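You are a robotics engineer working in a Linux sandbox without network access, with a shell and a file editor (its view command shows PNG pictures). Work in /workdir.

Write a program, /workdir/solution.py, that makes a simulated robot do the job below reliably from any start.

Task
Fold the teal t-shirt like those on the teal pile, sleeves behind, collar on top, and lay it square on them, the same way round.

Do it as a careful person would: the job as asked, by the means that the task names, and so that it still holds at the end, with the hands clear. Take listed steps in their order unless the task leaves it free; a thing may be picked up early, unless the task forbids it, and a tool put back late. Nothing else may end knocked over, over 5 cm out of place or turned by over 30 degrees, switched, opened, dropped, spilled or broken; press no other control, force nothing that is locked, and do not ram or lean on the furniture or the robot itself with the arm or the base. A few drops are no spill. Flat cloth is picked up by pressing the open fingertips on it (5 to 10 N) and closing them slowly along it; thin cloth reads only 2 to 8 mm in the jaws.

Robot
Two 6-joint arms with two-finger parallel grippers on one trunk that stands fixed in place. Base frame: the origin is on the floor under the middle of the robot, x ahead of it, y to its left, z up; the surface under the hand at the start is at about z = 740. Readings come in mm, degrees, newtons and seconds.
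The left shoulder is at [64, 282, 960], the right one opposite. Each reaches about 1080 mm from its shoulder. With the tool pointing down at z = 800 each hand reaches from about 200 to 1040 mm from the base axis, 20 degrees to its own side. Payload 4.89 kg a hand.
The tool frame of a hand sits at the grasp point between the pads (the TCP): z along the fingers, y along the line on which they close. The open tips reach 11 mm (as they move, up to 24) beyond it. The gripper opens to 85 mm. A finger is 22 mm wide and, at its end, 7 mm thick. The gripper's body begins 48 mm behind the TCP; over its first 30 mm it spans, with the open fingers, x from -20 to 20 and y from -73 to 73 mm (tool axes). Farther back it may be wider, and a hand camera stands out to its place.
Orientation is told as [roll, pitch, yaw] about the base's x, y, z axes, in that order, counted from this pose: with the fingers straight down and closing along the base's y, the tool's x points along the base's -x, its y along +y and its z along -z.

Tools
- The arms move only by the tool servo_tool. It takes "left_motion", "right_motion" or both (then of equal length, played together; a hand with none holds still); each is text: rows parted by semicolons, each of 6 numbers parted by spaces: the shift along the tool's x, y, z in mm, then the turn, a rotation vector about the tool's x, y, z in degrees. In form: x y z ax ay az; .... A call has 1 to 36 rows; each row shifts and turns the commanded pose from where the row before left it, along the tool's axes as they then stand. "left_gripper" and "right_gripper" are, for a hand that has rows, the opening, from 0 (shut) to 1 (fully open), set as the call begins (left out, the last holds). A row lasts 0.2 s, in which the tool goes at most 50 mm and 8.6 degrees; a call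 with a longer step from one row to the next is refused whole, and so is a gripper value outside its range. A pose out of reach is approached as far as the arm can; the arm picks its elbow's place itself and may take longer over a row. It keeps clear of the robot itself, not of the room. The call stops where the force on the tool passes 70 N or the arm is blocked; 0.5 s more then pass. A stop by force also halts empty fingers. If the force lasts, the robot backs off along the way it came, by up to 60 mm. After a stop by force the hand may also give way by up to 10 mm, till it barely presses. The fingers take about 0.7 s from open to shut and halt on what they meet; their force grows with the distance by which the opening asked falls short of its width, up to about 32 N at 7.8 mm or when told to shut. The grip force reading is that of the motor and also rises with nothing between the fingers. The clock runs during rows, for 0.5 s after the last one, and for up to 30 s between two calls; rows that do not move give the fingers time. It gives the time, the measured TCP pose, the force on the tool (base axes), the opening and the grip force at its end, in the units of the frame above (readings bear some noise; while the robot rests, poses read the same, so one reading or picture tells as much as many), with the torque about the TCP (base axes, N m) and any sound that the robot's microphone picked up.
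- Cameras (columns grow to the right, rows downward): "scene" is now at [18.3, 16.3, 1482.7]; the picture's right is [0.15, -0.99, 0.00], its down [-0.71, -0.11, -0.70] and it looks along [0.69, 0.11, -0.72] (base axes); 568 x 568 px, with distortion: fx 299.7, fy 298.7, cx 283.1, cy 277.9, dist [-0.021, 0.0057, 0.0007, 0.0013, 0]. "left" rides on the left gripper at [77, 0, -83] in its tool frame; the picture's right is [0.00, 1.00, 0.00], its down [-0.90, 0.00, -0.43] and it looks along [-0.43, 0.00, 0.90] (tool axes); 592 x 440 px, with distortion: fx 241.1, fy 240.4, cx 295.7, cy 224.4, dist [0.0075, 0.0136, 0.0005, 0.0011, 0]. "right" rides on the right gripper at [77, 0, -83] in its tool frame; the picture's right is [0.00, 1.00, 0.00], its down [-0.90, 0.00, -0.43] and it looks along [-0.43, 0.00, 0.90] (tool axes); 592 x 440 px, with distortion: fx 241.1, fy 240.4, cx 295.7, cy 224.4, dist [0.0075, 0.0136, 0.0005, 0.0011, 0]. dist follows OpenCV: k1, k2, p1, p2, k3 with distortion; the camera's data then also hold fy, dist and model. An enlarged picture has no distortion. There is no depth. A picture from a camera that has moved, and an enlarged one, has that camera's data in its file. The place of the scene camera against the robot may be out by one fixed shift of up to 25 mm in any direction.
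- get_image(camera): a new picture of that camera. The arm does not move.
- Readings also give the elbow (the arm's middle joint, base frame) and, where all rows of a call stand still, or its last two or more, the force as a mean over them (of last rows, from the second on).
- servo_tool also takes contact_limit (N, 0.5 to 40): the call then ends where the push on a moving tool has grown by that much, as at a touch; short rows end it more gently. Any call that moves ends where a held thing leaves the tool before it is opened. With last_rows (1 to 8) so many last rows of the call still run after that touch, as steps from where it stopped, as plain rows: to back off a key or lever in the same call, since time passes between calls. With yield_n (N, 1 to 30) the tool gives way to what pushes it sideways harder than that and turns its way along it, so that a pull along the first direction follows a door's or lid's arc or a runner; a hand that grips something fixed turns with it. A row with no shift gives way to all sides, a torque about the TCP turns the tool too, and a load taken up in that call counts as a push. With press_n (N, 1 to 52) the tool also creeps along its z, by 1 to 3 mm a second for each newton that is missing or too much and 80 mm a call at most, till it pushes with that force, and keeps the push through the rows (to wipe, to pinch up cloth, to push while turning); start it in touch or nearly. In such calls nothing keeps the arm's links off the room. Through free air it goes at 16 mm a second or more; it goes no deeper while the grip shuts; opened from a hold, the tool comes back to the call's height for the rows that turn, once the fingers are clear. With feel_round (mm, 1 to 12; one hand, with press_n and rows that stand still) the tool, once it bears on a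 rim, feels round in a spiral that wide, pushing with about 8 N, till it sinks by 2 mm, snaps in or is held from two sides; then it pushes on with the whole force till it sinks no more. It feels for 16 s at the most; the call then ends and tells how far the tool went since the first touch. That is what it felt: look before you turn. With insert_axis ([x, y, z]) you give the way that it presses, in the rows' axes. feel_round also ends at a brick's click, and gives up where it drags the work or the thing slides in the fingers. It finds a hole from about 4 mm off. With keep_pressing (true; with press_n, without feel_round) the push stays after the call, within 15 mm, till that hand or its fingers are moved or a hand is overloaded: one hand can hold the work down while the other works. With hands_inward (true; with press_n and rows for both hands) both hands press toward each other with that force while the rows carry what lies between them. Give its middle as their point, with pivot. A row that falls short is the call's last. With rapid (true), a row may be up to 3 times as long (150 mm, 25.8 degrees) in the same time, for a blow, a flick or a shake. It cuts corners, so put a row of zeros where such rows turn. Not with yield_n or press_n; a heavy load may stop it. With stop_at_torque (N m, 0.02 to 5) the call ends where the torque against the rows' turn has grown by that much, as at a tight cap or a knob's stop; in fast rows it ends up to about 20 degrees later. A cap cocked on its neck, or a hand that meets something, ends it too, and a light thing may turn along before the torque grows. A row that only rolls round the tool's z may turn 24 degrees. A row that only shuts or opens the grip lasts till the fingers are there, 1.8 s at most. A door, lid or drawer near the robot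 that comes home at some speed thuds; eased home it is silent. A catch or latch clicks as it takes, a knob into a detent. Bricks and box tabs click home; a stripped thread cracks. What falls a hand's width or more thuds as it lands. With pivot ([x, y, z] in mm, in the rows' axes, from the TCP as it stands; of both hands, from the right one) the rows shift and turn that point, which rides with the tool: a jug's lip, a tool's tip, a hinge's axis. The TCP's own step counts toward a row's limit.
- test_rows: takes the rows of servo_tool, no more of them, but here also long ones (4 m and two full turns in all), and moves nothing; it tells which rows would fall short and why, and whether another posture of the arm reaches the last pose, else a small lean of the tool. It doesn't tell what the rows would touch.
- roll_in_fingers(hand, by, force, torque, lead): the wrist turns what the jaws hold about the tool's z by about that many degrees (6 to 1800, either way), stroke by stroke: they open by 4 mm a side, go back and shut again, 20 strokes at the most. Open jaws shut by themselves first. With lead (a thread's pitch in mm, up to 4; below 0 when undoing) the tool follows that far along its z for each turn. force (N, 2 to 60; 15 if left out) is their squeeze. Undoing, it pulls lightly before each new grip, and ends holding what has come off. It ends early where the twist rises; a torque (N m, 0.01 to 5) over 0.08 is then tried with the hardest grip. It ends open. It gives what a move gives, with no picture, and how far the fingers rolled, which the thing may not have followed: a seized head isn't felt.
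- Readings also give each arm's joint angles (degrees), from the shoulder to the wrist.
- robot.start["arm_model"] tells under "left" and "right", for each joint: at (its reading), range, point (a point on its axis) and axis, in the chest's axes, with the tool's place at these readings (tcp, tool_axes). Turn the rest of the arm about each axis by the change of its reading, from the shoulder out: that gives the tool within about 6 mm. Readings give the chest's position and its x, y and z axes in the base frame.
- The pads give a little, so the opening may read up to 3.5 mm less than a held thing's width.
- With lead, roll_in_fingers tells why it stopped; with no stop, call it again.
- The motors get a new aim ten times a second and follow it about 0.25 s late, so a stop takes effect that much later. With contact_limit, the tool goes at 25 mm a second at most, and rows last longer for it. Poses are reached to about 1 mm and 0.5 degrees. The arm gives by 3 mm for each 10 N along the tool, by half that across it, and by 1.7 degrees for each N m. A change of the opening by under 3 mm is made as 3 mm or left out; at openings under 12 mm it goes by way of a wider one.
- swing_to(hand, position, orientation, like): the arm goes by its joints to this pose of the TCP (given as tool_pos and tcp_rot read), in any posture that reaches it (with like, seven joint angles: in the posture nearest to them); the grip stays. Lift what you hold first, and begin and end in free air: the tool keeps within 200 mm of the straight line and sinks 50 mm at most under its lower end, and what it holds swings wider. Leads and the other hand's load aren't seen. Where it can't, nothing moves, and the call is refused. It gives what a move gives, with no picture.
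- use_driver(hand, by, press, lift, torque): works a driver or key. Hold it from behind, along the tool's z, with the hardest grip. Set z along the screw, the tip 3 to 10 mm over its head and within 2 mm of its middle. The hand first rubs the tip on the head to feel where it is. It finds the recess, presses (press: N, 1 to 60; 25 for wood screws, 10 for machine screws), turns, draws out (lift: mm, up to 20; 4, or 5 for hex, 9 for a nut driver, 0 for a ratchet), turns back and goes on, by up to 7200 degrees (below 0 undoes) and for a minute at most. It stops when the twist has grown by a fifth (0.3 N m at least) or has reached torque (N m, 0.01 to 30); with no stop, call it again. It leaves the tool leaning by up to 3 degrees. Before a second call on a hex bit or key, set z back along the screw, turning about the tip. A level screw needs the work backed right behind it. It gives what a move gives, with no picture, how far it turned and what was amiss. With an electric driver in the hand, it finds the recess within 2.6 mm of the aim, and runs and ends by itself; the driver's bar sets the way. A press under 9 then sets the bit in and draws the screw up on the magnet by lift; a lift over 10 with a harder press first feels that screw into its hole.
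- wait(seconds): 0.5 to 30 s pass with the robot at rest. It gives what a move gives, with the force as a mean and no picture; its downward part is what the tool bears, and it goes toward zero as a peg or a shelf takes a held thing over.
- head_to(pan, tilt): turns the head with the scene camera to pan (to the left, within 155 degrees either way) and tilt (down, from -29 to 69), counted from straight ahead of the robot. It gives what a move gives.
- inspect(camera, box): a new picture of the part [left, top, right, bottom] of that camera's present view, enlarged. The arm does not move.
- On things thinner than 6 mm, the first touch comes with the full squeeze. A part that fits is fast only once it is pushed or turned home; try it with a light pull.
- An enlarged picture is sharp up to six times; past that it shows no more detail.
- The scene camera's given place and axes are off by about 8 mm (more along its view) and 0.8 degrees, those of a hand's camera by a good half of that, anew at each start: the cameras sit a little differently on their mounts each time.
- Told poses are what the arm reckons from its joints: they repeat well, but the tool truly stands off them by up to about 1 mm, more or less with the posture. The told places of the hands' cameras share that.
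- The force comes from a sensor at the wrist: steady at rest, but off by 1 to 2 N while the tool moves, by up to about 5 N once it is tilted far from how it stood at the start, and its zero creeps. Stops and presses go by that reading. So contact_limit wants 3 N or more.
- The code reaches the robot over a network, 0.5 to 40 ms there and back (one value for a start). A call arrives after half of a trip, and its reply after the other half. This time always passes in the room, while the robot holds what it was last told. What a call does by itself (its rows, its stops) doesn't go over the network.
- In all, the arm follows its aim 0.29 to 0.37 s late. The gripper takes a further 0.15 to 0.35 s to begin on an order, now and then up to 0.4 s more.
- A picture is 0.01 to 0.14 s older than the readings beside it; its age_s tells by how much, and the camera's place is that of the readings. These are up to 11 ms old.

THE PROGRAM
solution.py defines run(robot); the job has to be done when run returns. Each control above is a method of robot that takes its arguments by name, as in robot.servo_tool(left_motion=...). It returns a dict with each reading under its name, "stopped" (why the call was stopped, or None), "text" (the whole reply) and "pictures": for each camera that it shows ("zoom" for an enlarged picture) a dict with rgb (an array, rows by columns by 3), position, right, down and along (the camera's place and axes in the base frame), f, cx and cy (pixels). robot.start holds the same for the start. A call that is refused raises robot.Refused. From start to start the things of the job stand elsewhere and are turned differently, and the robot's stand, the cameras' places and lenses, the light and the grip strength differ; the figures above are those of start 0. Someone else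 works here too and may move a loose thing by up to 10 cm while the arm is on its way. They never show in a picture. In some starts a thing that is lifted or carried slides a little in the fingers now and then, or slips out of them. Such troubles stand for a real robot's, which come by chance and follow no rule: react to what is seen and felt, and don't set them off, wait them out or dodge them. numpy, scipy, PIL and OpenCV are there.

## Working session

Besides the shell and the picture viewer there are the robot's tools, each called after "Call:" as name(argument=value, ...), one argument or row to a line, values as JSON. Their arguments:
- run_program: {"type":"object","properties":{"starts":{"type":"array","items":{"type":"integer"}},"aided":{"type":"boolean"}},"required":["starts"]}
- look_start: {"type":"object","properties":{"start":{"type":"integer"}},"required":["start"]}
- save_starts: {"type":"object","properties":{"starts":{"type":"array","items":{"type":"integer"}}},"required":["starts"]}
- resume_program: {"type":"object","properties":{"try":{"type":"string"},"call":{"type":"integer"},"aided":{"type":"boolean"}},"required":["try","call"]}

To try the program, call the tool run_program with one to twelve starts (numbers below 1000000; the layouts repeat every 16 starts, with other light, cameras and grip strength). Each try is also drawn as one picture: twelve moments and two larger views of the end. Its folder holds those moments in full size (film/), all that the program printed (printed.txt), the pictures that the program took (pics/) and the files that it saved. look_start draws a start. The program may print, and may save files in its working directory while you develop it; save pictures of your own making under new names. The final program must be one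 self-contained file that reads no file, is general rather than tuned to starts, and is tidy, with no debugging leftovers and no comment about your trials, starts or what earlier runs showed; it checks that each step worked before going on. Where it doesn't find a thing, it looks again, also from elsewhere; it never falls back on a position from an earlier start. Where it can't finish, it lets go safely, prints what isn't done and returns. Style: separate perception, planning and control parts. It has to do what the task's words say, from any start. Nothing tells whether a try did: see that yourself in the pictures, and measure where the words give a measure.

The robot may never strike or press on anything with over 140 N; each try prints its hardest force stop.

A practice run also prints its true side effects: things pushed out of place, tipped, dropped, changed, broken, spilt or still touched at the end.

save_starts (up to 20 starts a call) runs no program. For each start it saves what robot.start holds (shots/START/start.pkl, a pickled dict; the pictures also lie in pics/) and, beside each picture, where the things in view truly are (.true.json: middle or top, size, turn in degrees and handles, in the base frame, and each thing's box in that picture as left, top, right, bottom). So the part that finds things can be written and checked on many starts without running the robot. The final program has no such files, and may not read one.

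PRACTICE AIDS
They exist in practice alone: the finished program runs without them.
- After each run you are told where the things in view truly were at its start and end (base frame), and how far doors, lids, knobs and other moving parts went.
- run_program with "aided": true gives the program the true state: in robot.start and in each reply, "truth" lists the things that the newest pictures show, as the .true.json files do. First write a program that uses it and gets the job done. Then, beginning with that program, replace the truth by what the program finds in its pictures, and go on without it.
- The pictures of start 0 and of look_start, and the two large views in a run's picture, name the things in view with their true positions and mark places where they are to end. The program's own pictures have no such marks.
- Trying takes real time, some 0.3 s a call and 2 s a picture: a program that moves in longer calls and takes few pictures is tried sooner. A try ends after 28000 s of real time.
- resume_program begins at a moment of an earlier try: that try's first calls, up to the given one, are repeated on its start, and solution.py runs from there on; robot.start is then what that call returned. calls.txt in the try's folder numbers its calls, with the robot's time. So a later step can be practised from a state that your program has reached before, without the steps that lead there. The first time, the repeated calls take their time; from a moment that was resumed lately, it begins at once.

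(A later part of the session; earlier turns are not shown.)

```bash
cd /workdir; sed -n 300,630p src/e_planning.py
```

```text
    cost = 2 * shortfall(room, 15) + 0.4 * shortfall(bench.on_table(rim), 0).mean(0)
    cost += 0.003 * norm(rim.mean(0) - bench.middle()) ** 2 + np.where(side[picks] > 0, sides.get(1, 0), sides.get(-1, 0))
    picks, cost = picks[room > -50], cost[room > -50]
    for most, more in ((4000, lambda i: 0.5 * bench.effort(hold.poses(bench, end[i]))),
                       (2500, lambda i: 2 * shortfall(bench.margin(hold.poses(bench, above[i])), 15)),
                       (1500, lambda i: later_cost(placing(i)))):
        best = np.argsort(cost)[:most]
        picks, cost = picks[best], cost[best] + (more(picks[best]) if len(best) else 0)
    for i in np.argsort(cost)[np.unique(np.geomspace(1, max(len(cost), 1), 9).astype(int) - 1)[:len(cost)]]:
        legs = hold.route(bench, laying.legs(centre[picks[i]], line[picks[i]], trail[picks[i]], length, bench.z), 0.0)
        if legs:
            return cost[i], legs
    return None


# ----------------------------------------------------------------------------------------
# Planning: spreading the shirt
# ----------------------------------------------------------------------------------------

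WRONG_FACE_COST = 12000.0
EDGE_COSTS = {"shoulder and shoulder": 0, "hem and hem": 6000, "hem and shoulder": 6000, "hem and cuff": 8000}


def plan_loose_lay(bench, hold, outline, sides, later_cost):
    """Like plan_lay, but where the cloth is too long for the room, its lowest part is left in a heap."""
    plans = []
    for heaped, cost in ((0, 0), (70, 5000), (180, 20000), (350, 80000)):
        if not plans or min(plan[0] for plan in plans) > cost:
            laying = Laying(45, LAY * 1.2, 10, 110, heaped) if len(hold.twist) == 2 else Laying(45, CARRY, 0, -20, heaped)
            plan = plan_lay(bench, hold, outline, sides, later_cost, laying)
            plans += [(plan[0] + cost, plan[1])] if plan else []
    return min(plans, key=lambda plan: plan[0], default=None)


def corner_grasp(patch, corner):
    inward = patch.inward(corner)
    return corner + 22 * inward, bearing(inward)


def plan_one_corner(bench, patch, surface, skip):
    """One hand's pose on a part of the cloth that stands out and is not known only as a high part's shadow."""
    def merit(corner):
        facing = -patch.inward(corner) @ unit(corner - patch.view.camera.position[:2])
        heaped = patch.area < 90000 and np.ptp(patch.outline, axis=0).max() < 450
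        return norm(corner - patch.centre) - (300 * max(facing, 0) if heaped else 0)

    found = []
    for corner in [*sorted(patch.corners(), key=merit, reverse=True), *patch.outline[::25]]:
        poses = plan_single(bench, corner_grasp(patch, corner), surface, 90)
        found += [poses] if poses else []
        if len(found) > skip:
            break
    return found[-1] if found else None


def ends_and_apex(points):
    """The two points farthest apart, the one nearer the apex first, and the apex farthest from their line."""
    hull = hull_of(points)
    apart = norm(hull[:, None] - hull)
    a, b = hull[list(np.unravel_index(apart.argmax(), apart.shape))]
    apex = hull[np.abs((hull - a) @ turned(unit(b - a), 90)).argmax()]
    return (a, b, apex) if norm(a - apex) < norm(b - apex) else (b, a, apex)


def plan_two_corners(bench, patch, by_ends):
    """Poses on the two ends of a drawn-out shirt, or else on its apex and one end."""
    near, far, apex = ends_and_apex(patch.outline)
    for pair in [(near, far)] if by_ends else [(apex, near), (apex, far)]:
        for poses in plan_pairs(bench, *(corner_grasp(patch, corner) for corner in pair), 90):
            if norm(pair[0] - pair[1]) > 280 and plan_showing(bench, Hold(poses)):
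                return poses
    return None


def edge_ends(fit):
    """Where the shirt's corners and shoulders can be taken, as {(name, side): (how far they stray from the fit, place)}."""
    ends, corners = {}, fit.patch.corners()
    for side in (1, -1):
        for name, point in (("hem", HEM_CORNER * [1, side]), ("cuff", CUFF * [1, side])):
            corner = min(corners, key=lambda c: norm(c - fit.place(point)), default=fit.patch.outline[0])
            ends[name, side] = max(fit.misfit_near(point, 40), norm(corner - fit.place(point)) / 2.5), corner_grasp(fit.patch, corner)[0]
        points = [np.array([top_edge_at(y), y * side]) for y in (SHOULDER[1] - 15, SHOULDER[1] - 70)]
        misfits = [fit.misfit_near(point, 35) for point in points]
        pick = int(misfits[0] > max(14, misfits[1]))
        ends["shoulder", side] = misfits[pick], fit.patch.inside_edge(fit.place(points[pick]), fit.angle, 22)
    return {end: found for end, found in ends.items() if found[0] < 28}


def likely_edges(fit):
    """The edges by which the shirt may be lifted, as (cost, name, their two grasps)."""
    ends = edge_ends(fit)
    for name, cost in EDGE_COSTS.items():
        first, second = name.split(" and ")
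        for side, other in [(1, -1)] if first == second else [(1, 1), (-1, -1)]:
            if (first, side) in ends and (second, other) in ends:
                misfits, places = zip(ends[first, side], ends[second, other])
                yield cost + 8 * sum(np.square(misfits)), name, [(place, bearing(places[0] - places[1]) + 90) for place in places]


def plan_flat_lay(bench, hold, outline, marks, face_side):
    """The cost and legs for laying the open shirt face up, so that it can be folded across or lifted by its shoulders.

    The marks are the two ends of that fold and the two shoulders. The fold is handiest with the collar ahead.
    """
    def later_cost(place):
        places = [place(mark.clip([0, -np.inf])) for mark in marks]
        hands = by_hands(*places[:2])
        behind = dot(turned(hands["left"] - hands["right"], 90), places[2] - places[0]) > 0
        return bench.fold_effort(hands) + 0.3 * bench.pinch_effort(by_hands(*places[2:])) + 1500 * behind

    return plan_loose_lay(bench, hold, outline, {face_side: 0.0, -face_side: WRONG_FACE_COST}, later_cost)


def fold_marks(fit):
    return fit.place([[x, side * SHOULDER[1]] for x in (SHIRT_MIDDLE[0], SHOULDER[0] - 20) for side in (1, -1)])


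def plan_edge(bench, fit, penalties):
    """The name of the edge by which the shirt is best lifted and laid flat, and the poses for it; None if there is none."""
    best_cost, best = np.inf, None
    for cost, name, grasps in sorted(likely_edges(fit), key=lambda edge: edge[0]):
        cost += penalties.get(name, 0)
        for poses in plan_pairs(bench, *grasps, 90) if cost < best_cost else ():
            hold = Hold(poses)
            outline, body_side = hold.hung(fit.place(shirt_outline()))
            legs = plan_showing(bench, hold)
            plan = legs and plan_flat_lay(bench, Hold(poses, 20, legs[-1][1]), outline, hold.hung(fold_marks(fit))[0],
                                          body_side if fit.face_up else -body_side)
            if plan and cost + plan[0] < best_cost:
                best_cost, best = cost + plan[0], (name, poses)
    return best


def plan_showing(bench, hold):
    """The legs that lift the cloth and let it hang free before the camera, with room to stretch it; or None."""
    height, y = 710 if len(hold.twist) == 2 else 790, np.clip(bench.middle()[1], -200, 200)
    for x in (680, 590, 500):
        shown = np.array([x, y, bench.z + height, 90, 30])
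        legs = hold.route(bench, [(CARRY * 1.2, shown), (FAST, shown - [0, 0, 0, 0, 150])])
        if legs:
            return legs[:-1]
    return None


def plan_spreading_lay(bench, hold, hanging):
    """The legs that lay the shown cloth down so that the grasps that come next are within reach, or None."""
    outline = hanging.outline[::4].clip([0, -np.inf])
    length = outline[:, 0].max()
    if len(hold.twist) == 1:
        outline = np.array([[0, 0], [150, 110], [length, 90], [length, -90], [150, -110]])
        pair, sides = [[20, 0], [length - 20, 0]], {1: 0.0}
    else:
        fit = ShirtFit(hanging)
        if fit.share > 0.4 and hanging.area > 200000:
            plan = plan_flat_lay(bench, hold, outline, fold_marks(fit), -1 if hanging.logo is None else 1)
            return plan and plan[1]
        near, _, apex = ends_and_apex(outline)
        pair, sides = (apex, near), {1: 0.0, -1: 0.0}
    plan = plan_loose_lay(bench, hold, outline, sides, lambda place: bench.pinch_effort(by_hands(*map(place, pair))))
    return plan and plan[1]


# ----------------------------------------------------------------------------------------
# Planning: folding and stacking
# ----------------------------------------------------------------------------------------
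# The shirt is first folded across, its hem under its shoulders. It is then lifted by one lengthwise
# fold line, so that both flaps hang down and can't swing out. On the pile the far flap is laid first,
# and the body back over it and over the near flap.

STRETCH = 40.0
CREASE_BULGE = 8.0
COLLAR_INSET, CREASE_INSET = 74.0, 24.0


@dataclass
class Stacking:
    """A way to lay the halved shirt on the pile at this place: by the fold line on this side, this hand at the collar."""

    pile: Rect
    side: int
    collar_hand: str
    cost: float = 0.0

    @property
    def angle(self):
        return self.pile.angle + (0 if self.collar_hand == "left" else 180)

    def shared(self, collar_end, crease_end):
        return {hand: collar_end if hand == self.collar_hand else crease_end for hand in HANDS}

    def fold_line(self, length):
        """Where the hands take a halved shirt of this length, in its own frame."""
        return joined([-COLLAR_INSET, CREASE_INSET - length], self.side * (self.pile.width / 2 + 7))

    def legs(self, top):
        """The cloth lags behind the hands where they turn, and the fold stands out beyond them where they end.

        The far fold takes up more cloth at the crease, so that end is put down farther out.
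        """
        def station(across, height, skew=0.0, slack=0.0):
            place = self.pile.place([(CREASE_INSET - COLLAR_INSET) / 2 + CREASE_BULGE, self.side * (across - 2.3 * skew)])
            return np.array([*place, top + height, self.angle + self.side * skew, slack])

        half = self.pile.width / 2
        drop, turn = CUFF[1] + half + 5, (-half - 28, 2 * half + 10)
        start = turn[0] + drop - turn[1]
        return [*[(CARRY, station(start, drop + 40, 3.5))] * 3, (30, station(start, drop, 3.5)), (30, station(*turn, 3.5)),
                (30, station(half - 13, 16)), (SLOW, station(half - 13, 16, slack=18))]


def plan_stackings(bench):
    """The ways to lay the shirt on the pile, each with the pile pushed as far as both hands need; the best first."""
    pile, ways = bench.pile, []
    inward = pile.angle - 90 * np.sign(pile.centre[1]) + np.arange(-30, 31, 15)
    shifts = np.vstack([[0, 0], (np.arange(40, 450, 30)[:, None, None] * heading(inward)).reshape(-1, 2)])
    on_table = bench.on_table(pile.corners()[:, None] + shifts).min(0)
    shifts = shifts[on_table >= min(5, on_table[0])]
    for side, collar_hand in itertools.product((1, -1), HANDS):
        way = Stacking(pile, side, collar_hand)
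        ends = way.shared(*(np.array([*place, 0, pile.angle, 0, 0]) for place in pile.place(way.fold_line(pile.length + 40))))
        hold, (above, *_, turn, end, _) = Hold(ends), (station for _, station in way.legs(bench.pile_top))
        stations = np.array([above, turn, end])[:, None] + joined(*shifts.T, 0, 0, 0)
        cost = hold.efforts(bench, stations).min(-1).sum(0) + 18 * norm(shifts) + 600 * shifts.any(1)
        goal = Rect(pile.centre + shifts[cost.argmin()], pile.angle, pile.length, pile.width)
        ways.append(Stacking(goal, side, collar_hand, cost.min()))
    return sorted(ways, key=lambda way: way.cost)


def plan_clearing(bench):
    """A place for the pile that leaves the table before the robot free to work on."""
    away = -np.sign(bench.middle()[1] - bench.pile.centre[1])
    ys = away * bench.pile.corners()[:, 1]
    room = max(away * bench.low[1], away * bench.high[1]) - ys.max() - 15
    return bench.pile.centre + [0, away * np.clip(150 - ys.min(), 0, max(room, 0)) * (ys.min() < 70)]


def plan_halving(bench, fit, length, ways):
    """The poses and legs that lift the shirt this far below its collar and lay it down on its hem, handy for one of the ways."""
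    ends = [(fit.patch.inside_edge(fit.place([-length, side * HEM_CORNER[1]]), fit.angle + 90 * side, 22), fit.angle)
            for side in (1, -1)]
    plans = []
    for poses in plan_pairs(bench, *ends, 15):
        hold = Hold(poses, STRETCH)
        outline, rim, *lines = (hold.hung(fit.place(points))[0] for points in (
            shirt_outline(length), evenly(hull_of(shirt_outline(length)), 130), *(way.fold_line(length) for way in ways)))

        def later_cost(place, rim=rim, lines=lines):
            costs, placed = [], np.array([place(point) for point in rim])
            for way, line in zip(ways, lines):
                hands = way.shared(*map(place, line))
                turn = np.abs(line_angle(*hands.values()) - way.angle)
                costs.append(way.cost + bench.fold_effort(hands) + 0.1 * turn ** 2 + 4 * shortfall(-turn, -115)
                             + 3 * shortfall(-way.pile.depth(placed).max(0), 45))
            return np.min(costs, axis=0)

        sides = {hold.hung(fit.place([LOGO]))[1]: 0.0}
        plan = plan_lay(bench, hold, outline, sides, later_cost, Laying(35, LAY, STRETCH, 90))
        plans += [(plan[0], poses, plan[1])] if plan else []
    return min(plans, key=lambda plan: plan[0])[1:] if plans else None


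def plan_stack(bench, halved, way):
    """The poses and legs that take the halved shirt by a fold line and lay it on the pile in this way, or None."""
    line = way.fold_line(halved.length_at(way.side * way.pile.width / 2))
    grasps = way.shared(*((place, halved.frame.angle + 90) for place in halved.frame.place(line)))
    poses = plan_pinches(bench, grasps, bench.z + 2 * LAYER, 0, way.angle, DEEP_OPENING)
    if poses is None:
        return None
    hold = Hold(poses, STRETCH / 2)
    legs = all(abs(way.angle + twist) < 90 for twist in hold.twist.values()) and hold.route(bench, way.legs(bench.pile_top), 0.0)
    return (poses, legs) if legs else None


def plan_unstacking(bench, packet, skip):
    """One hand's pose for lifting the shirt off the pile, or None. Taken by its collar, it falls open."""
    pile = bench.pile
    grasps = [(pile.place([along * pile.length, across * pile.width]), PACKET_HEIGHT)
              for along, across in ((0.3, 0), (0, 0.3), (0, -0.3), (-0.3, 0))]
    if packet is not None:
        collar = packet.outline[pile.local(packet.outline)[:, 0].argmax()]
        grasps = [(collar - inset * heading(pile.angle), 2 * LAYER) for inset in (14, 30)] + grasps
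    place, height = grasps[skip % len(grasps)]
    return plan_single(bench, (place, pile.angle), bench.pile_top + height, 30)


def plan_look_down(bench, place):
    """A hand and the pose from which its camera looks down on a place, past the fingers; or None."""
    for height, hand in itertools.product((540, 480, 420), sorted(HANDS, key=lambda h: norm(place - bench.arms[h].base))):
        yaw = bench.arms[hand].azimuth(place) + np.arange(-150, 151, 30)
        poses = joined(*place, bench.pile_top + height, yaw, *(-13 * heading(yaw)).T)
        poses[:, :3] -= axes_of(poses) @ Arm.HAND_BALLS[-1]
        margin = bench.margin({hand: poses})
        if margin.max() > 10:
            return hand, poses[np.argmax(np.minimum(margin, 30))]
    return None


def plan_withdrawal(arms, poses, floor):
    """The path that raises these hands off the cloth and takes them out of the camera's way."""
    tips = {hand: tip_of(pose) for hand, pose in poses.items()}
    clear = {hand: raised(pose, np.clip(floor + 90 - tips[hand][2], 0, 35)) for hand, pose in poses.items()}
    high = {hand: arms[hand].pose_at(np.append(tip[:2] + 0.2 * (LOOKOUT[hand] - poses[hand])[:2], max(tip[2], floor + 160)),
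                                     poses[hand][3], floor, poses[hand][4:] / 2) for hand, tip in tips.items()}
    return [(LAY, clear), (FAST, high), (FAST, {hand: LOOKOUT[hand] for hand in poses})]


def plan_push(bench, goal, lean):
    """The hand, its path and the pile's shift for sliding it toward a goal with the tips of the open fingers; or None."""
    pile, shift = bench.pile, goal - bench.pile.centre
    for normal in sorted(pile.angle + np.arange(0, 360, 90), key=lambda a: abs(wrap(bearing(shift) - a)))[:2]:
        slant = np.clip(wrap(bearing(shift) - normal), -32, 32)
        way = heading(normal + slant)
        depth = (pile.width if abs(wrap(normal - pile.angle, 180)) > 45 else pile.length) / 2 + 11
        contact = pile.centre - way * depth / np.cos(np.radians(slant))
        end = contact + way * (shift @ way)
        tips = at_height([contact - 35 * way, end, end - 25 * way], bench.z)
        for hand in sorted(HANDS, key=lambda h: norm(contact - bench.arms[h].base)):
            arm = bench.arms[hand]
            outward, azimuth = np.sign(heading(normal) @ (contact - arm.base)), arm.azimuth(contact)
            for tilt, yaw in itertools.product((lean, 0, 15 * outward, 30 * outward), (normal + 180, normal)):
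                poses = tip_pose(tips, azimuth + wrap(yaw - azimuth), tilt * heading(normal), bench.z + 5, FULL_OPENING)
                poses = np.vstack([raised(poses[0], 130), poses, raised(poses[2], 130)])
                if shift @ way > 10 and bench.margin({hand: poses}).min() > 0:
                    return hand, [(step, {hand: pose}) for step, pose in zip((FAST, LAY, SLOW, SLOW, CARRY), poses)], end - contact
    return None
```

```bash
cd /workdir; cat src/f_control.py; 
```

```text
# ----------------------------------------------------------------------------------------
# Control
# ----------------------------------------------------------------------------------------

MOST_ROWS = 36
PRESS = 8.0
RELEASE_OPENING = 30.0


def rows_between(poses):
    """The text of the rows that lead through these poses, one after the other."""
    rows = []
    for a, b in zip(poses, poses[1:]):
        back = axes_of(a).T
        turn = Rotation.from_matrix(back @ axes_of(b)).as_rotvec(degrees=True)
        rows.append(" ".join(f"{v:.2f}" for v in (*(back @ (b[:3] - a[:3])), *turn)))
    return ";".join(rows)


def row_poses(starts, path):
    """Each hand's pose at the start and after every row, and whether a row needs the rapid mode."""
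    poses = {hand: [pose] for hand, pose in starts.items()}
    rapid = False
    for step, targets in path:
        changes = {hand: targets.get(hand, way[-1]) - way[-1] for hand, way in poses.items()}
        shift = max(norm(change[:3]) for change in changes.values())
        turn = max(norm(change[3:]) for change in changes.values())
        count = max(1, int(np.ceil(max(shift / min(step, 148), turn / (8.2 * np.clip(step / 50, 1, 3))))))
        rapid |= shift / count > 49.5 or turn / count > 8.3
        for hand, way in poses.items():
            way.extend(way[-1] + changes[hand] * np.arange(1, count + 1)[:, None] / count)
    return poses, bool(rapid)


class Body:
    """The robot's arms, fingers and head."""

    def __init__(self, robot):
        self.robot = robot
        self.readings = robot.start
        chest = np.array(robot.start["chest position"])
        self.arms = {hand: Arm(hand, robot.start["arm_model"][hand], chest) for hand in HANDS}
        self.eye = np.array(robot.start["pictures"]["scene"]["position"])
        self.mending = None

    def pose(self, hand):
        position = np.array(self.readings[f"{hand}_tool_pos"])
        turn = Rotation.from_euler("xyz", self.readings[f"{hand}_tcp_rot"], degrees=True)
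        yaw = self.arms[hand].azimuth(position)
        return pose_of(position, turn.as_matrix() @ FINGERS_DOWN, yaw)

    def force(self, hand):
        return np.array(self.readings.get(f"{hand}_mean force", self.readings[f"{hand}_contact_force"]))

    def opening(self, hand):
        return self.readings[f"{hand}_gripper_width"]

    def holding(self):
        return {hand: self.pose(hand) for hand in HANDS if 0.8 < self.opening(hand) < 25}

    def follow(self, path, openings=None, hands=(), **options):
        """Run a path. Unless a touch is awaited, it has to arrive."""
        openings = openings or {}
        hands = [h for h in HANDS if h in hands or h in openings or any(h in leg[1] for leg in path)]
        poses, rapid = row_poses({hand: self.pose(hand) for hand in hands}, path)
        grips = {f"{hand}_gripper": width / FULL_OPENING for hand, width in openings.items()}
        mode = {"rapid": True} if rapid else {}
        for first in range(0, len(poses[hands[0]]) - 1, MOST_ROWS):
            part = {hand: poses[hand][first:first + MOST_ROWS + 1] for hand in hands}
            motions = {f"{hand}_motion": rows_between(way) for hand, way in part.items()}
            try:
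                self.readings = self.robot.servo_tool(**motions, **grips, **mode, **options)
            except self.robot.Refused as refusal:
                raise Trouble(f"a move was refused: {refusal}") from refusal
            if options:
                return
            if self.readings["stopped"]:
                raise Trouble(self.readings["stopped"])
            if any(norm(self.pose(hand)[:3] - way[-1][:3]) > 25 for hand, way in part.items()):
                raise Trouble("a hand fell short")
            grips = {}

    def carry(self, path):
        """Run a path with cloth in every hand that it moves, and check that it is still there."""
        if not path:
            raise Trouble("no way to carry the shirt")
        self.follow(path)
        if not {hand for _, poses in path for hand in poses} <= set(self.holding()):
            raise Trouble("the cloth slipped out of the fingers")

    def withdraw(self, floor):
        """Raise the hands and take them out of the camera's way; one at a time if they hinder each other."""
        for hands in (HANDS, ("left",), ("right",), ("left",)):
            with contextlib.suppress(Trouble):
                self.follow(plan_withdrawal(self.arms, {hand: self.pose(hand) for hand in hands}, floor))
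            if all(norm(self.pose(hand)[:3] - LOOKOUT[hand][:3]) < 30 for hand in HANDS):
                return
        for hand in HANDS:
            with contextlib.suppress(self.robot.Refused):
                self.readings = self.robot.swing_to(hand=hand, position=LOOKOUT[hand][:3].tolist(), orientation=[0, 0, 0])

    def hover(self, poses, height, opening):
        """Bring these hands over their poses, and the other one out of their way."""
        above = {hand: raised(pose, height) for hand, pose in poses.items()}
        self.follow([(FAST, {**ASIDE, **above})], dict.fromkeys(poses, opening))

    def touch(self, hand):
        """Lower the shut fingers gently till they meet something, and tell its height."""
        self.follow([(2.0, {hand: raised(self.pose(hand), -70)})], contact_limit=4)
        if not self.readings["stopped"]:
            raise Trouble("the fingers met nothing")
        return tip_of(self.pose(hand))[2]

    def pinch(self, poses):
        """From above these poses, press the open fingertips on the cloth and shut them."""
        free = {hand: self.force(hand)[2] for hand in poses}
        self.follow([(LAY, {hand: raised(pose, 16) for hand, pose in poses.items()}), (8.0, poses)])
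        if not all(4.5 < self.force(hand)[2] - free[hand] < 12 for hand in poses):
            self.follow([STILL] * 4, hands=poses, press_n=PRESS)
        self.follow([STILL], dict.fromkeys(poses, 0.0))
        if any(self.opening(hand) > 12 for hand in poses):
            self.follow([STILL] * 4, hands=poses)
        if not set(poses) <= set(self.holding()):
            raise Trouble("the fingers caught no cloth")

    def stretch(self, room, tension):
        """Move the hands apart, each by this much at most, till the cloth between them is taut."""
        poses = self.holding()
        step = np.array([*heading(Hold(poses).station[3]), 0, 0, 0, 0])
        self.follow([(SLOW, {hand: pose + SIDE[hand] * room * step for hand, pose in poses.items()})], contact_limit=tension)
        if len(self.holding()) < 2:
            raise Trouble("the cloth slipped out of the fingers")

    def let_go(self, hands=HANDS):
        self.follow([STILL], dict.fromkeys(hands, RELEASE_OPENING))

    def look_at(self, point):
        d = np.asarray(point) - self.eye
        tilt = np.degrees(np.arctan2(-d[2], np.hypot(d[0], d[1])))
        aim = np.array([bearing(d), np.clip(tilt, -25, 65)])
        if np.abs(aim - self.readings["head pan, tilt"]).max() > 2:
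            self.readings = self.robot.head_to(pan=float(aim[0]), tilt=float(aim[1]))

    def picture(self, camera="scene"):
        picture = self.robot.get_image(camera=camera)["pictures"][camera]
        return Camera(picture, self.mending if camera == "scene" else None)

    def close_up(self, wide, points, border, camera="scene"):
        """An enlarged picture of the part of the wide one that holds these points."""
        picture = self.robot.inspect(camera=camera, box=wide.box_round(points, border))["pictures"]["zoom"]
        return Camera(picture, self.mending if camera == "scene" else None)
```

```bash
cd /workdir; cat src/g_job.py; cat dev/trail.py
```

```text
# ----------------------------------------------------------------------------------------
# Looking round
# ----------------------------------------------------------------------------------------

ROOM_LOW, ROOM_HIGH = (100, -1100), (1350, 1200)


class Scout:
    """Takes the pictures and touches that tell where things are, and keeps the bench up to date."""

    def __init__(self, body):
        self.body = body
        self.bench = None

    def survey(self):
        body, z = self.body, NOMINAL_TABLE_Z
        body.follow([(FAST, LOOKOUT)], dict.fromkeys(HANDS, 0.0))
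        view, patches = self.search(z, lambda view: blobs(view.cloth(), 30000))
        self.bench = bench = Bench(body.arms, *find_table(view, view.grid[patches[0]].mean(0)), z)
        self.calibrate(view)
        bench.pile_top = bench.z + 40
        _, bench.pile = self.search(bench.pile_top, lambda view: self.pile_near(view.camera, likely_piles(view), 0.8))
        self.feel_pile()
        self.check_pile()
        body.look_at([*bench.middle(), bench.z])
        bench.low, bench.high = find_table(PlaneView.level(body.picture(), ROOM_LOW, ROOM_HIGH, bench.z), bench.middle())

    def search(self, z, finder):
        """Turn the head over the table till the finder finds something in a view."""
        for pan in (0, -30, 30, -55, 55):
            self.body.look_at([*(self.body.eye[:2] + 740 * heading(pan)), z])
            view = PlaneView.level(self.body.picture(), ROOM_LOW, ROOM_HIGH, z)
            found = finder(view)
            if found:
                return view, found
        raise Trouble("the shirts aren't to be seen")

    def calibrate(self, view):
        """Mend the scene camera's place by watching the fingertips, and feel the table's height."""
        body, bench, sightings, heights = self.body, self.bench, [], []
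        for poses in plan_sightings(bench, view):
            if len(sightings) >= 6:
                break
            with contextlib.suppress(Trouble):
                body.hover(poses, 180, 0.0)
                body.follow([(CARRY, poses), STILL])
                body.look_at(np.mean([pose[:3] for pose in poses.values()], axis=0))
                wide = body.picture()
                for hand in poses:
                    camera = body.close_up(wide, tip_of(body.pose(hand))[None], 45)
                    found = find_fingertip(camera, body.pose(hand))
                    sightings += [(camera.picture, *found)] if found else []
                if not heights:
                    hand, pose = next(iter(poses.items()))
                    body.follow([(LAY, {hand: tip_pose(tip_of(pose) - [0, 0, 20], pose[3], (0, 0), bench.z)}), STILL])
                    heights.append(body.touch(hand))
            body.withdraw(bench.z)
        body.mending = fit_mending(sightings)
        bench.z = heights[0] if heights else bench.z

    def feel_pile(self):
        body, bench = self.body, self.bench
        hand = min(HANDS, key=lambda h: norm(bench.pile.centre - body.arms[h].base))
        arm, tip = body.arms[hand], np.append(bench.pile.centre, bench.pile_top + 30)
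        poses = {hand: arm.pose_at(tip, arm.azimuth(tip), bench.z)}
        with contextlib.suppress(Trouble):
            body.hover(poses, HOVER, 0.0)
            body.follow([(LAY, poses), STILL])
            bench.pile_top = body.touch(hand)
        body.withdraw(bench.z)

    def close_view(self, wide, places, z):
        camera = self.body.close_up(wide, at_height(hull_of(places), z), 14)
        return PlaneView.level(camera, places.min(0) - 200, places.max(0) + 200, z)

    def pile_near(self, wide, places, least_fit, load=0.0):
        """The pile, with a load this high on it, that fits best at one of these places; or None."""
        top = self.bench.pile_top + load
        found = [find_pile(self.close_view(wide, place + 290 * heading(np.arange(0, 360, 30)), top), place, self.bench.z + 2, top)
                 for place in places]
        return max((pair for pair in found if pair and pair[1] > least_fit), key=lambda pair: pair[1], default=[None])[0]

    def check_pile(self, load=0.0):
        """Look whether the pile is still where it was and follow it if it has moved. Tells whether it shows clearly."""
        bench = self.bench
        self.body.look_at([*bench.pile.centre, bench.z])
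        wide = self.body.picture()
        pile = clear = self.pile_near(wide, [bench.pile.centre], 0.55 if load else 0.85, load)
        if pile is None and not load:
            pile = self.pile_near(wide, [bench.pile.centre], 0.6)
            pile = pile if pile and norm(pile.centre - bench.pile.centre) > 15 else None
        if pile and abs(wrap(pile.angle - bench.pile.angle)) < 45:
            bench.pile = replace(bench.pile, centre=pile.centre, angle=pile.angle) if load or not clear else pile
        return clear is not None

    def shirt(self, load=0.0):
        """The cloth on the table, or None if there is none beside the pile and a load this high on it."""
        body, bench, z = self.body, self.bench, self.bench.z + LAYER

        def finder(view):
            pile = view.inside(box_shadow(view.camera, bench.pile, bench.z, bench.pile_top + load, z, 12))
            return Patch.largest(view, pile | (bench.on_table(view.grid) < -150))

        def look_at(place):
            body.look_at([*place, z])
            return finder(PlaneView.level(body.picture(), bench.low - 160, bench.high + 60, z))

        patch = look_at(bench.middle()) or look_at(bench.pile.centre) or look_at([bench.middle()[0], bench.high[1]])
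        if patch is None:
            return None
        if (grown(patch.mask, 10) & ~patch.view.seen).any():
            patch = look_at(patch.centre) or patch
        return finder(self.close_view(patch.view.camera, patch.outline, z)) or patch

    def hanging(self, hold):
        bench = self.bench
        corners = np.vstack([at_height(bench.pile.corners(15), z) for z in (bench.z, bench.pile_top)])
        patch = hanging_patch(self.body.picture(), hold.station[:3], hold.station[3], corners)
        if patch is None:
            raise Trouble("no cloth hangs from the hands")
        return patch

    def from_above(self, margin, height):
        """The cloth within this margin of the pile and this high over its top, seen straight down from a hand; or None."""
        body, bench = self.body, self.bench
        plan = plan_look_down(bench, bench.pile.centre)
        if plan is None:
            raise Trouble("no way to look down on the pile")
        hand, pose = plan
        body.hover({hand: pose}, 0, FULL_OPENING)
        body.follow([STILL], hands=[hand])
        z, rim = bench.pile_top + height, bench.pile.corners(90)
        view = PlaneView.level(body.close_up(body.picture(hand), at_height(rim, z), 0, hand), rim.min(0), rim.max(0), z)
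        body.withdraw(bench.z)
        return Patch.largest(view, bench.pile.depth(view.grid) < -margin)


# ----------------------------------------------------------------------------------------
# The job
# ----------------------------------------------------------------------------------------

MOST_STEPS = 60
MOST_STACKINGS = 4
OPEN_AREA = 180000.0
FOLD_TENSION = 5.0
FLAT_TOLERANCE, FOLD_TOLERANCE, STACK_TOLERANCE = 17.0, 17.0, 21.0


class Job:
    """Look, take the step that the shirt's state calls for, and look again."""

    def __init__(self, robot):
        self.body = Body(robot)
        self.scout = Scout(self.body)
        self.pile_home = None
        self.bare_pile = self.packet = None
        self.halved = False
        self.on_pile = False
        self.moves = []

    @property
    def bench(self):
        return self.scout.bench

    @property
    def packet_length(self):
        return self.bench.pile.length + CREASE_BULGE

    def lately(self, *moves):
        """How many of the last moves in a row were among these, failed ones included."""
        return len(list(itertools.takewhile(lambda move: move in moves, (move for move in self.moves[::-1] if move != "trouble"))))

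    # Parts of moves

    def take(self, move, poses, opening=PINCH_OPENING):
        self.moves.append(move)
        self.body.hover(poses, HOVER, opening)
        self.body.pinch(poses)

    def take_taut(self, move, poses, opening=PINCH_OPENING):
        """Take a fold line by its ends and pull it straight."""
        self.take(move, poses, opening)
        self.body.carry([(SLOW, {hand: raised(pose, 25) for hand, pose in self.body.holding().items()}), STILL])
        self.body.stretch(STRETCH, FOLD_TENSION)

    def carry(self, legs, stretch=0.0):
        self.body.carry(legs and Hold(self.body.holding(), stretch).path(self.bench, legs, 2 * LEAST_MARGIN))

    def lay(self, legs, stretch=0.0):
        self.carry(legs, stretch)
        self.body.let_go()
        self.body.withdraw(self.bench.z)

    def hang_and_lay(self):
        """Let the held cloth hang out, and lay it down where the next step can get at it."""
        body = self.body
        self.halved = False
        self.carry(plan_showing(self.bench, Hold(body.holding())))
        self.on_pile, self.packet = False, None
        if len(body.holding()) == 2:
            body.stretch(min(150.0, max(820 - Hold(body.holding()).span, 10) / 2), 3.5)
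        else:
            body.follow([STILL] * 2, hands=body.holding())
        hold = Hold(body.holding(), -14)
        self.lay(plan_spreading_lay(self.bench, hold, self.scout.hanging(hold)), -14)

    def lift_and_lay(self, move, poses):
        self.body.look_at([*self.bench.middle(), self.bench.z + 280])
        self.take(move, poses)
        self.hang_and_lay()

    def slide_pile(self, goal):
        """Push the pile to a place, looking after each push. Leaned fingers keep off a shirt that lies on it."""
        body, bench = self.body, self.bench
        for _ in range(4):
            plan = norm(goal - bench.pile.centre) > 20 and plan_push(bench, goal, 25 if self.on_pile else 0)
            if not plan:
                return
            if self.pile_home is None:
                self.pile_home = bench.pile.centre
            hand, path, shift = plan
            body.hover(path[0][1], 0, FULL_OPENING)
            body.follow(path[1:])
            bench.pile = replace(bench.pile, centre=bench.pile.centre + shift)
            body.withdraw(bench.z)
            self.scout.check_pile(PACKET_HEIGHT if self.on_pile else 0.0)

    # Moves

    def spread(self, fit):
        """One move toward a shirt that lies flat and face up. A halved one falls open when lifted by its cuffs."""
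        bench, patch, recent = self.bench, fit.patch, self.moves[-4:]
        plan = None
        if not self.halved and fit.share > 0.45 and patch.area > OPEN_AREA and self.lately(*EDGE_COSTS) < 6:
            plan = plan_edge(bench, fit, {move: 3000 * recent.count(move) ** 2 for move in recent})
        fresh = recent[-1:] in ([], ["trouble"]) and patch.area < 0.8 * OPEN_AREA
        if plan is None and not fresh and self.lately("apex", "ends") < (4 if patch.area > OPEN_AREA else 3):
            by_ends = self.halved or recent[-1:] == ["one corner"]
            plan = "ends" if by_ends else "apex", plan_two_corners(bench, patch, by_ends)
        if plan is None or plan[1] is None:
            plan = "one corner", plan_one_corner(bench, patch, bench.z + 2 * LAYER, self.moves[-9:].count("one corner"))
        if plan[1] is None:
            raise Trouble("no part of the shirt is within reach")
        self.lift_and_lay(*plan)

    def take_off_pile(self):
        poses = plan_unstacking(self.bench, self.packet, self.moves[-12:].count("trouble") if self.moves[-1] == "trouble" else 0)
        if poses is None:
            raise Trouble("the top of the pile is out of reach")
        self.lift_and_lay("one corner", poses)

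    def halve(self, fit, length, ways):
        """Lift the shirt this far below its collar and lay it down on its hem. Tells whether that could be planned."""
        plan = plan_halving(self.bench, fit, length, ways)
        if plan:
            self.take_taut("across", plan[0])
            self.lay(plan[1])
            self.halved = True
        return bool(plan)

    def stack(self, halved, ways):
        """Lay the halved shirt on the pile, or first bring the pile within reach. Tells whether either could be planned."""
        bench = self.bench
        for way in ways:
            way = replace(way, pile=bench.pile) if self.moves[-1] == "push" else way
            plan = way.pile.depth(halved.patch.outline).max() < -15 and plan_stack(bench, halved, way)
            if plan and norm(way.pile.centre - bench.pile.centre) > 20:
                self.moves.append("push")
                self.slide_pile(way.pile.centre)
            elif plan:
                self.bare_pile = self.scout.from_above(25, -8.0)
                self.take_taut("stack", plan[0], DEEP_OPENING)
                self.halved, self.on_pile = False, True
                self.lay(plan[1])
            if plan:
                return True
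        return False

    def fold(self, fit):
        """The next folding move, if the shirt lies well enough for it. Tells whether one was made.

        The longer a state is sought in vain, the less is asked of it.
        """
        bench, length = self.bench, self.packet_length - CREASE_BULGE
        if not fit.face_up or fit.share < 0.55 or self.lately("across", "push", "stack") > 6:
            return False
        ways = plan_stackings(bench)
        free_ways = [way for way in ways if way.side in fit.free_sleeves()]
        if not self.halved:
            slack = min(6 * max(self.lately("apex", *EDGE_COSTS) - 1, 0) + 25 * self.lately("across"), 25)
            return fit.unevenness(length) < FLAT_TOLERANCE + slack and self.halve(fit, length, free_ways or ways)
        halved = HalvedShirt(fit)
        slack = min(2 * (self.moves.count("across") - 1), 6)
        if max(halved.flaws(self.packet_length, bench.pile.width).values()) > FOLD_TOLERANCE + slack:
            return False
        return self.stack(halved, free_ways) or self.halve(fit, halved.length_at(0) - 16, free_ways or ways)

    def step(self):
        """Look at the shirt and do what comes next. Tells whether there is a shirt to work on."""
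        pile_is_bare = not self.on_pile and self.scout.check_pile()
        patch = self.scout.shirt(3 * PACKET_HEIGHT if self.on_pile else 0.0)
        if patch is None and pile_is_bare:
            return False
        if patch is None or self.on_pile and patch.area < 20000:
            self.take_off_pile()
        else:
            fit = ShirtFit(patch, self.packet_length if self.halved else np.inf)
            if not self.fold(fit):
                self.spread(fit)
        return True

    def recover(self):
        """Put down whatever is still held and clear the view."""
        body, bench = self.body, self.bench
        self.moves.append("trouble")
        held = body.holding()
        if held and max(pose[2] for pose in held.values()) > bench.z + 120:
            self.halved = False
            hand = min(held, key=lambda h: norm(bench.middle() - body.arms[h].base))
            other = HANDS[1 - HANDS.index(hand)]
            with contextlib.suppress(Trouble):
                body.let_go([other])
                body.follow(plan_withdrawal(body.arms, {other: body.pose(other)}, bench.z) + [(FAST, {other: ASIDE[other]})])
                self.hang_and_lay()
                self.moves.append("one corner")
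            with contextlib.suppress(Trouble):
                if hand in body.holding():
                    body.follow([(CARRY, {hand: body.arms[hand].pose_at(np.append(bench.middle(), bench.z + 60), 0, bench.z)})])
        with contextlib.suppress(Trouble):
            body.let_go()
        body.withdraw(bench.z)

    def put_shirt_on_pile(self):
        """Work till the shirt lies well on the pile. Tells what is amiss in the end."""
        with contextlib.suppress(Trouble):
            self.slide_pile(plan_clearing(self.bench))
        for _ in range(MOST_STEPS):
            try:
                if not self.step():
                    return ["the shirt is no longer on the table"]
                if self.moves[-1] == "stack":
                    self.packet = self.scout.from_above(85, PACKET_HEIGHT)
                    flaws = stack_flaws(self.bench.pile, self.bare_pile, self.packet)
                    amiss = [f"the shirt on the pile is {flaw}" for flaw, size in flaws.items() if size > STACK_TOLERANCE]
                    if not amiss or self.moves.count("stack") >= MOST_STACKINGS:
                        return amiss
            except Trouble:
                self.recover()
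        return ["the shirt isn't folded and on the pile"]

    def put_pile_back(self):
        """Tells what is amiss in the end."""
        for _ in range(3):
            if self.pile_home is None or norm(self.pile_home - self.bench.pile.centre) < 25:
                return []
            try:
                self.slide_pile(self.pile_home)
            except Trouble:
                self.recover()
                self.scout.check_pile(PACKET_HEIGHT if self.on_pile else 0.0)
        return ["the pile isn't back in its place"] * int(norm(self.pile_home - self.bench.pile.centre) > 40)

    def run(self):
        try:
            self.scout.survey()
            amiss = self.put_shirt_on_pile() + self.put_pile_back()
        except Trouble as trouble:
            amiss = [str(trouble)]
        for text in amiss:
            print(f"Not done: {text}.")


def run(robot):
    Job(robot).run()

import sys as _sys; _sys.path.insert(0,'/workdir/dev')
import rec as _rec, traceback as _tb, time as _time
LIMIT=3000
SNAPS=('down',)
def variant(no): pass
def main(job,R,no): job.run()
def run(robot):
    R=_rec.Rec(robot,LIMIT); no=_rec.startno(); variant(no); job=Job(R); body=job.body; scout=job.scout; G=globals()
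    def wrap_(obj,name,after=None,before=None):
        f=obj[name] if isinstance(obj,dict) else getattr(obj,name)
        def g(*a,**k):
            if before: before(*a,**k)
            r=f(*a,**k)
            if after: after(r,*a,**k)
            return r
        obj.__setitem__(name,g) if isinstance(obj,dict) else setattr(obj,name,g)
    def bench_(): return {k:(dict(v.__dict__) if k=='pile' else v) for k,v in job.bench.__dict__.items() if k!='arms'}
    def snap(tag):
        if tag not in SNAPS or job.moves[-1] not in ('across','stack'): return
        pts=np.array([tip_of(body.pose(h)) for h in body.holding()] or [[600,0,740]])
        pts=np.vstack([pts,np.c_[pts[:,:2],np.full(len(pts),740.)]])
        cam=body.close_up(body.picture(),pts,95); R.note('snap',what=tag+' '+job.moves[-1],picture=cam.picture,n=R.n)
    def seen(patch,*a,**k):
        if patch: R.note('seen',picture=patch.view.camera.picture,low=patch.view.low,shape=patch.mask.shape,mask=np.packbits(patch.mask),mending=body.mending,
               bench=bench_(),n=R.n,moves=list(job.moves),truth=R.truth,halved=job.halved)
    wrap_(scout,'shirt',seen)
    wrap_(scout,'hanging',lambda r,hold:R.note('snap',what='hang '+job.moves[-1],picture=r.view.camera.picture,n=R.n,station=hold.station,mending=body.mending))
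    wrap_(scout,'check_pile',lambda r,*a,**k:_rec.log('PILE',np.round(job.bench.pile.centre),np.round([job.bench.pile.angle,job.bench.pile.length,job.bench.pile.width,job.bench.pile_top,job.bench.z],1)))
    wrap_(scout,'from_above',lambda r,*a,**k:r and R.note('final',picture=r.view.camera.picture,bench=bench_(),truth=R.truth,n=R.n))
    wrap_(job,'take',before=lambda move,poses,*a:(_rec.log('MOVE',move),R.note('take',poses=poses,move=move)))
    wrap_(job,'recover',before=lambda *a,**k:_rec.log('TROUBLE',_sys.exc_info()[1]))
    wrap_(body,'let_go',before=lambda *a,**k:snap('down') if body.holding() else None)
    wrap_(body,'stretch',lambda r,*a,**k:snap('taut'))
    wrap_(HalvedShirt,'flaws',lambda r,*a:_rec.log('FLAWS',{k:round(float(v)) for k,v in r.items()}))
    wrap_(G,'stack_flaws',lambda r,*a:_rec.log('FINAL',{k:np.round(float(v)) for k,v in r.items()}))
    wrap_(G,'plan_stackings',lambda r,b:_rec.log('WAYS',[(w.side,w.collar_hand[0],int(w.cost),np.round(w.pile.centre-b.pile.centre).astype(int).tolist()) for w in r]))
    wrap_(ShirtFit,'__init__',lambda r,s,patch,*a,**k:(_rec.log('FIT share %.2f up %d area %d %s'%(s.share,s.face_up,patch.area/1000,np.round(s.params,2).tolist())),a and R.note('fit',outline=s.place(s.points),share=s.share,up=s.face_up,params=s.params)))
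    for name in ('plan_halving','plan_stack','plan_edge','plan_spreading_lay','plan_showing','plan_push'):
        wrap_(G,name,lambda r,*a,name=name,**k:None if r else _rec.log('NONE',name))
    try: main(job,R,no)
    except _rec.TimeUp: _rec.log('TIME UP')
    except Exception: _rec.log(_tb.format_exc())
    _rec.log('MOVES',job.moves)
```

```bash
cd /workdir; cat dev/replan.py dev/rec.py dev/load.py dev/replay.py; cat dev/trymock.py dev/mocksol.py
```

```text
import sys; sys.path.insert(0,'/workdir/dev')
from replay import *
import traceback
class Fake: pass
ims=[]
for d in sys.argv[2:]:
    R=rec.read(d); arms=arms_of(R); out=[]
    for name,k,r in R:
        if name!='note:seen': continue
        if any('side' in m or 'packet' in m for m in k['moves']): continue
        job=S.Job.__new__(S.Job); job.scout=Fake(); job.scout.bench=b=bench_of(k,arms); job.moves=list(k['moves']); job.halved=k.get('halved',False); job.on_pile=False; job.pile_home=None
        did=[]; P=[]; job.scout.from_above=lambda *a:None; job.slide_pile=lambda g:did.append('push')
        job.lift_and_lay=lambda m,p:(did.append(m),P.append(p)); job.take_taut=lambda m,p,*a:(did.append(m),P.append(p)); job.lay=lambda legs,*a:None
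        t=time.process_time(); patch=patch_of(k); hv=job.halved
        if patch.area<150000 and not hv: continue
        try:
            fit=S.ShirtFit(patch,job.packet_length if hv else np.inf)
            if not job.fold(fit): job.spread(fit)
        except S.Trouble as e: did.append('TROUBLE %s'%e)
        except Exception: traceback.print_exc()
        t=time.process_time()-t; u=fit.unevenness(358)
        out.append('#%d %s%s (%.0fs)'%(k['n'],'H ' if hv else '',' '.join(did).replace('shoulder','s').replace(' and ','&'),t))
        if hv: continue
        v=S.PlaneView.level(patch.view.camera,patch.centre-450,patch.centre+450,743); im=load.show(v,1.3); load.poly(im,v,fit.place(fit.points),(0,255,255) if fit.face_up else (255,0,255))
        for h,p in (P[0] if P else {}).items():
            tp=S.tip_of(p)[:2]; a=S.axes_of(p)[:2,1]*20; load.poly(im,v,[tp-a,tp+a],(0,0,255) if h=='left' else (0,160,255),th=5)
        cv2.putText(im,'%s#%d u%.0f %s'%(d[-2:],k['n'],u,' '.join(did).replace('shoulder','s').replace(' and ','&')),(3,26),0,1,(0,0,255),2); ims.append(im)
    print(d[-2:],'; '.join(out),flush=True)
cv2.imwrite(sys.argv[1],load.tile(ims,10,186))
"""recording proxy for development runs"""
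import os,time,pickle,builtins,traceback,numpy as np
def startno():
    try: return int(os.getcwd().split('start')[-1].split('_')[0])
    except ValueError: return int(os.environ.get('START',0))
def log(*a):
    with open('log.txt','a') as f: builtins.print(*a,file=f)
class TimeUp(BaseException): pass
class Rec:
    def __init__(s,robot,limit=1e9):
        s._r=robot; s.start=robot.start; s.Refused=robot.Refused; s.t0=time.time(); s.n=0; s.limit=limit
        s.truth=robot.start.get('truth'); s.f=open('rec.pkl','wb'); pickle.dump(('start',{},dict(robot.start)),s.f); s.clock=robot.start.get('clock')
    def note(s,tag,**k): pickle.dump(('note:'+tag,k,None),s.f); s.f.flush()
    def __getattr__(s,name):
        def call(**k):
            if time.time()-s.t0>s.limit: raise TimeUp()
            t=time.time()
            try: r=getattr(s._r,name)(**k)
            except s.Refused as e:
                log('REFUSED',name,e); pickle.dump((name,k,{'refused':str(e)}),s.f); raise
            s.n+=1; pickle.dump((name,k,dict(r)),s.f); s.f.flush()
            if r.get('truth'): s.truth=r['truth']
            s.clock=r.get('clock',s.clock)
            m='#%d %s %.0f/%.0f t=%s'%(s.n,name[:5],time.time()-t,time.time()-s.t0,r.get('clock',''))
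            if name=='servo_tool':
                m+=' '+','.join(o for o in k if not o.startswith(('left','right','rapid')))
                for h in('left','right'):
                    if h+'_motion' in k: m+=' |%s%s%s F%s w%.1f g%.0f'%(h[0].upper(),np.round(r[h+'_tool_pos']).astype(int).tolist(),np.round(r[h+'_tcp_rot']).astype(int).tolist(),np.round(r.get(h+'_mean force',r[h+'_contact_force']),1).tolist(),r[h+'_gripper_width'],r[h+'_finger_force'])
                m=m.replace(', ',',')
            if r.get('stopped'): m+=' STOP '+r['stopped'][:90]
            log(m); return r
        return call
def read(d):
    out=[]
    with open(d+'/rec.pkl','rb') as f:
        while 1:
            try: out.append(pickle.load(f))
            except (EOFError,pickle.UnpicklingError): return out
import glob,types,sys,pickle,numpy as np,cv2
def source(): return ''.join(open(f).read() for f in sorted(glob.glob('/workdir/src/*.py')))
def load(text=None):
    m=types.ModuleType('S'); sys.modules['S']=m; text=text or source()
    import linecache; linecache.cache['<S>']=(len(text),None,text.splitlines(True),'<S>')
    exec(compile(text,'<S>','exec'),m.__dict__); return m
def show(view,gain=1.0): return np.ascontiguousarray(np.clip(view.colour*gain*view.seen[...,None],0,255).astype('u1')[::-1,::-1,::-1])
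def pix(view,pts):
    c=(np.asarray(pts,float)-view.low)/2.0; H,W=view.seen.shape
    return np.stack([W-1-c[...,1],H-1-c[...,0]],-1)
def poly(im,view,pts,col,closed=True,th=1): cv2.polylines(im,[np.round(pix(view,pts)*4).astype('i4')],closed,col,th,cv2.LINE_AA,2)
def dot(im,view,p,col,r=4): cv2.circle(im,tuple(int(v) for v in pix(view,p)),r,col,-1)
def tile(ims,cols,size=None):
    if size: ims=[cv2.resize(i,None,fx=size/i.shape[1],fy=size/i.shape[1],interpolation=cv2.INTER_AREA) for i in ims]
    H=max(i.shape[0] for i in ims); W=max(i.shape[1] for i in ims)
    S=np.zeros((H*((len(ims)+cols-1)//cols),W*cols,3),np.uint8)
    for i,im in enumerate(ims): S[i//cols*H:i//cols*H+im.shape[0],i%cols*W:i%cols*W+im.shape[1]]=im
    return S
# replay recorded looks through the current perception+planning (no motion)
import sys,glob,time; sys.path.insert(0,'/workdir/dev')
import rec,load,numpy as np,cv2
S=load.load(); np.set_printoptions(precision=0,suppress=True)
def bench_of(k,arms): b=dict(k['bench']); b['pile']=S.Rect(**b['pile']); return S.Bench(arms,**b)
def patch_of(k):
    cam=S.Camera(k['picture'],k['mending']); m=np.unpackbits(k['mask'])[:np.prod(k['shape'])].reshape(k['shape'])>0
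    v=S.PlaneView.level(cam,k['low'],k['low']+2*np.array(k['shape'])-1,k['bench']['z']+3); return S.Patch(v,m)
def arms_of(R): st=R[0][2]; return {h:S.Arm(h,st['arm_model'][h],np.array(st['chest position'])) for h in S.HANDS}
import sys,time,traceback,os; sys.path.insert(0,'/workdir/dev')
import numpy as np,cv2,load,mock
S=load.load(); np.set_printoptions(precision=0,suppress=True); L=[]
def spy(name,show):
    f=getattr(S,name)
    def g(*a,**k):
        t=time.process_time(); r=f(*a,**k); t=time.process_time()-t; m=show(r,*a)
        if m: L.append(m+(' (%.1fs)'%t if t>0.9 else ''))
        return r
    setattr(S,name,g)
spy('plan_halving',lambda r,*a:'halve %s'%(r and r[1][-1][1][[0,1,3]]))
spy('plan_stack',lambda r,b,h,w:'stack %s %s %s %s'%(bool(r),w.side,w.collar_hand,w.pile.centre-b.pile.centre))
spy('plan_pinches',lambda r,b,g,*a:None if r or len(g)<2 else 'nopinch %s'%np.ravel([v[0] for v in g.values()]))
spy('plan_edge',lambda r,*a:'edge %s'%(r and r[0]))
spy('plan_spreading_lay',lambda r,*a:'lay %s'%(r and r[-1][1][[0,1,3]]))
spy('plan_showing',lambda r,*a:None if r else 'NO SHOW')
spy('plan_push',lambda r,*a:'push %s'%(r and (r[0],r[2]),))
spy('stack_flaws',lambda r,*a:'final %s'%np.array(list(r.values())))
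fl=S.HalvedShirt.flaws
def flaws(s,*w): r=fl(s,*w); L.append('flaws %s'%np.array(list(r.values()))); return r
S.HalvedShirt.flaws=flaws
for no in map(int,sys.argv[2:]):
    flat=None; L.clear()
    if sys.argv[1]!='heap':
        near,left,pl=mock.LAY[no%16]; flat=np.array([near+300,min(left-380,pl+480),float(sys.argv[1])])
    M=mock.Mock(S,no,flat); job=S.Job(M); t=time.time(); S.MOST_STEPS=int(os.environ.get('N',10)); S.FOLD_TOLERANCE=float(os.environ.get('TOL',60)); S.MOST_STACKINGS=1
    rec=job.recover
    def recover(*a):
        L.append('TROUBLE %s %s'%(job.moves[-1:],sys.exc_info()[1])); rec(*a)
    job.recover=recover
    try: job.run()
    except KeyboardInterrupt: pass
    except Exception: traceback.print_exc()
    print(no,mock.LAY[no%16][0],job.moves,'clock %.0f real %.0f'%(M.clock,time.time()-t),M.result(),M.warn[:2],len(M.warn),'\n    ','; '.join(L),flush=True)
    M.snap(); F=M.film; F=[F[i] for i in np.unique(np.linspace(0,len(F)-1,48).astype(int))]
    cv2.imwrite(f'/tmp/mock{no}.png',load.tile(F,6))
import sys,os; sys.path.insert(0,'/workdir/dev')
import load,mock
S=load.load(open('/workdir/solution.py').read()); no=int(sys.argv[1]); d=f'/tmp/m_start{no}'; os.system(f'rm -rf {d}; mkdir {d}'); os.chdir(d)
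M=mock.Mock(S,no); S.run(M); print(M.result(),M.warn[:3]); os.system("grep -v '^#' log.txt | cut -c1-170")
```

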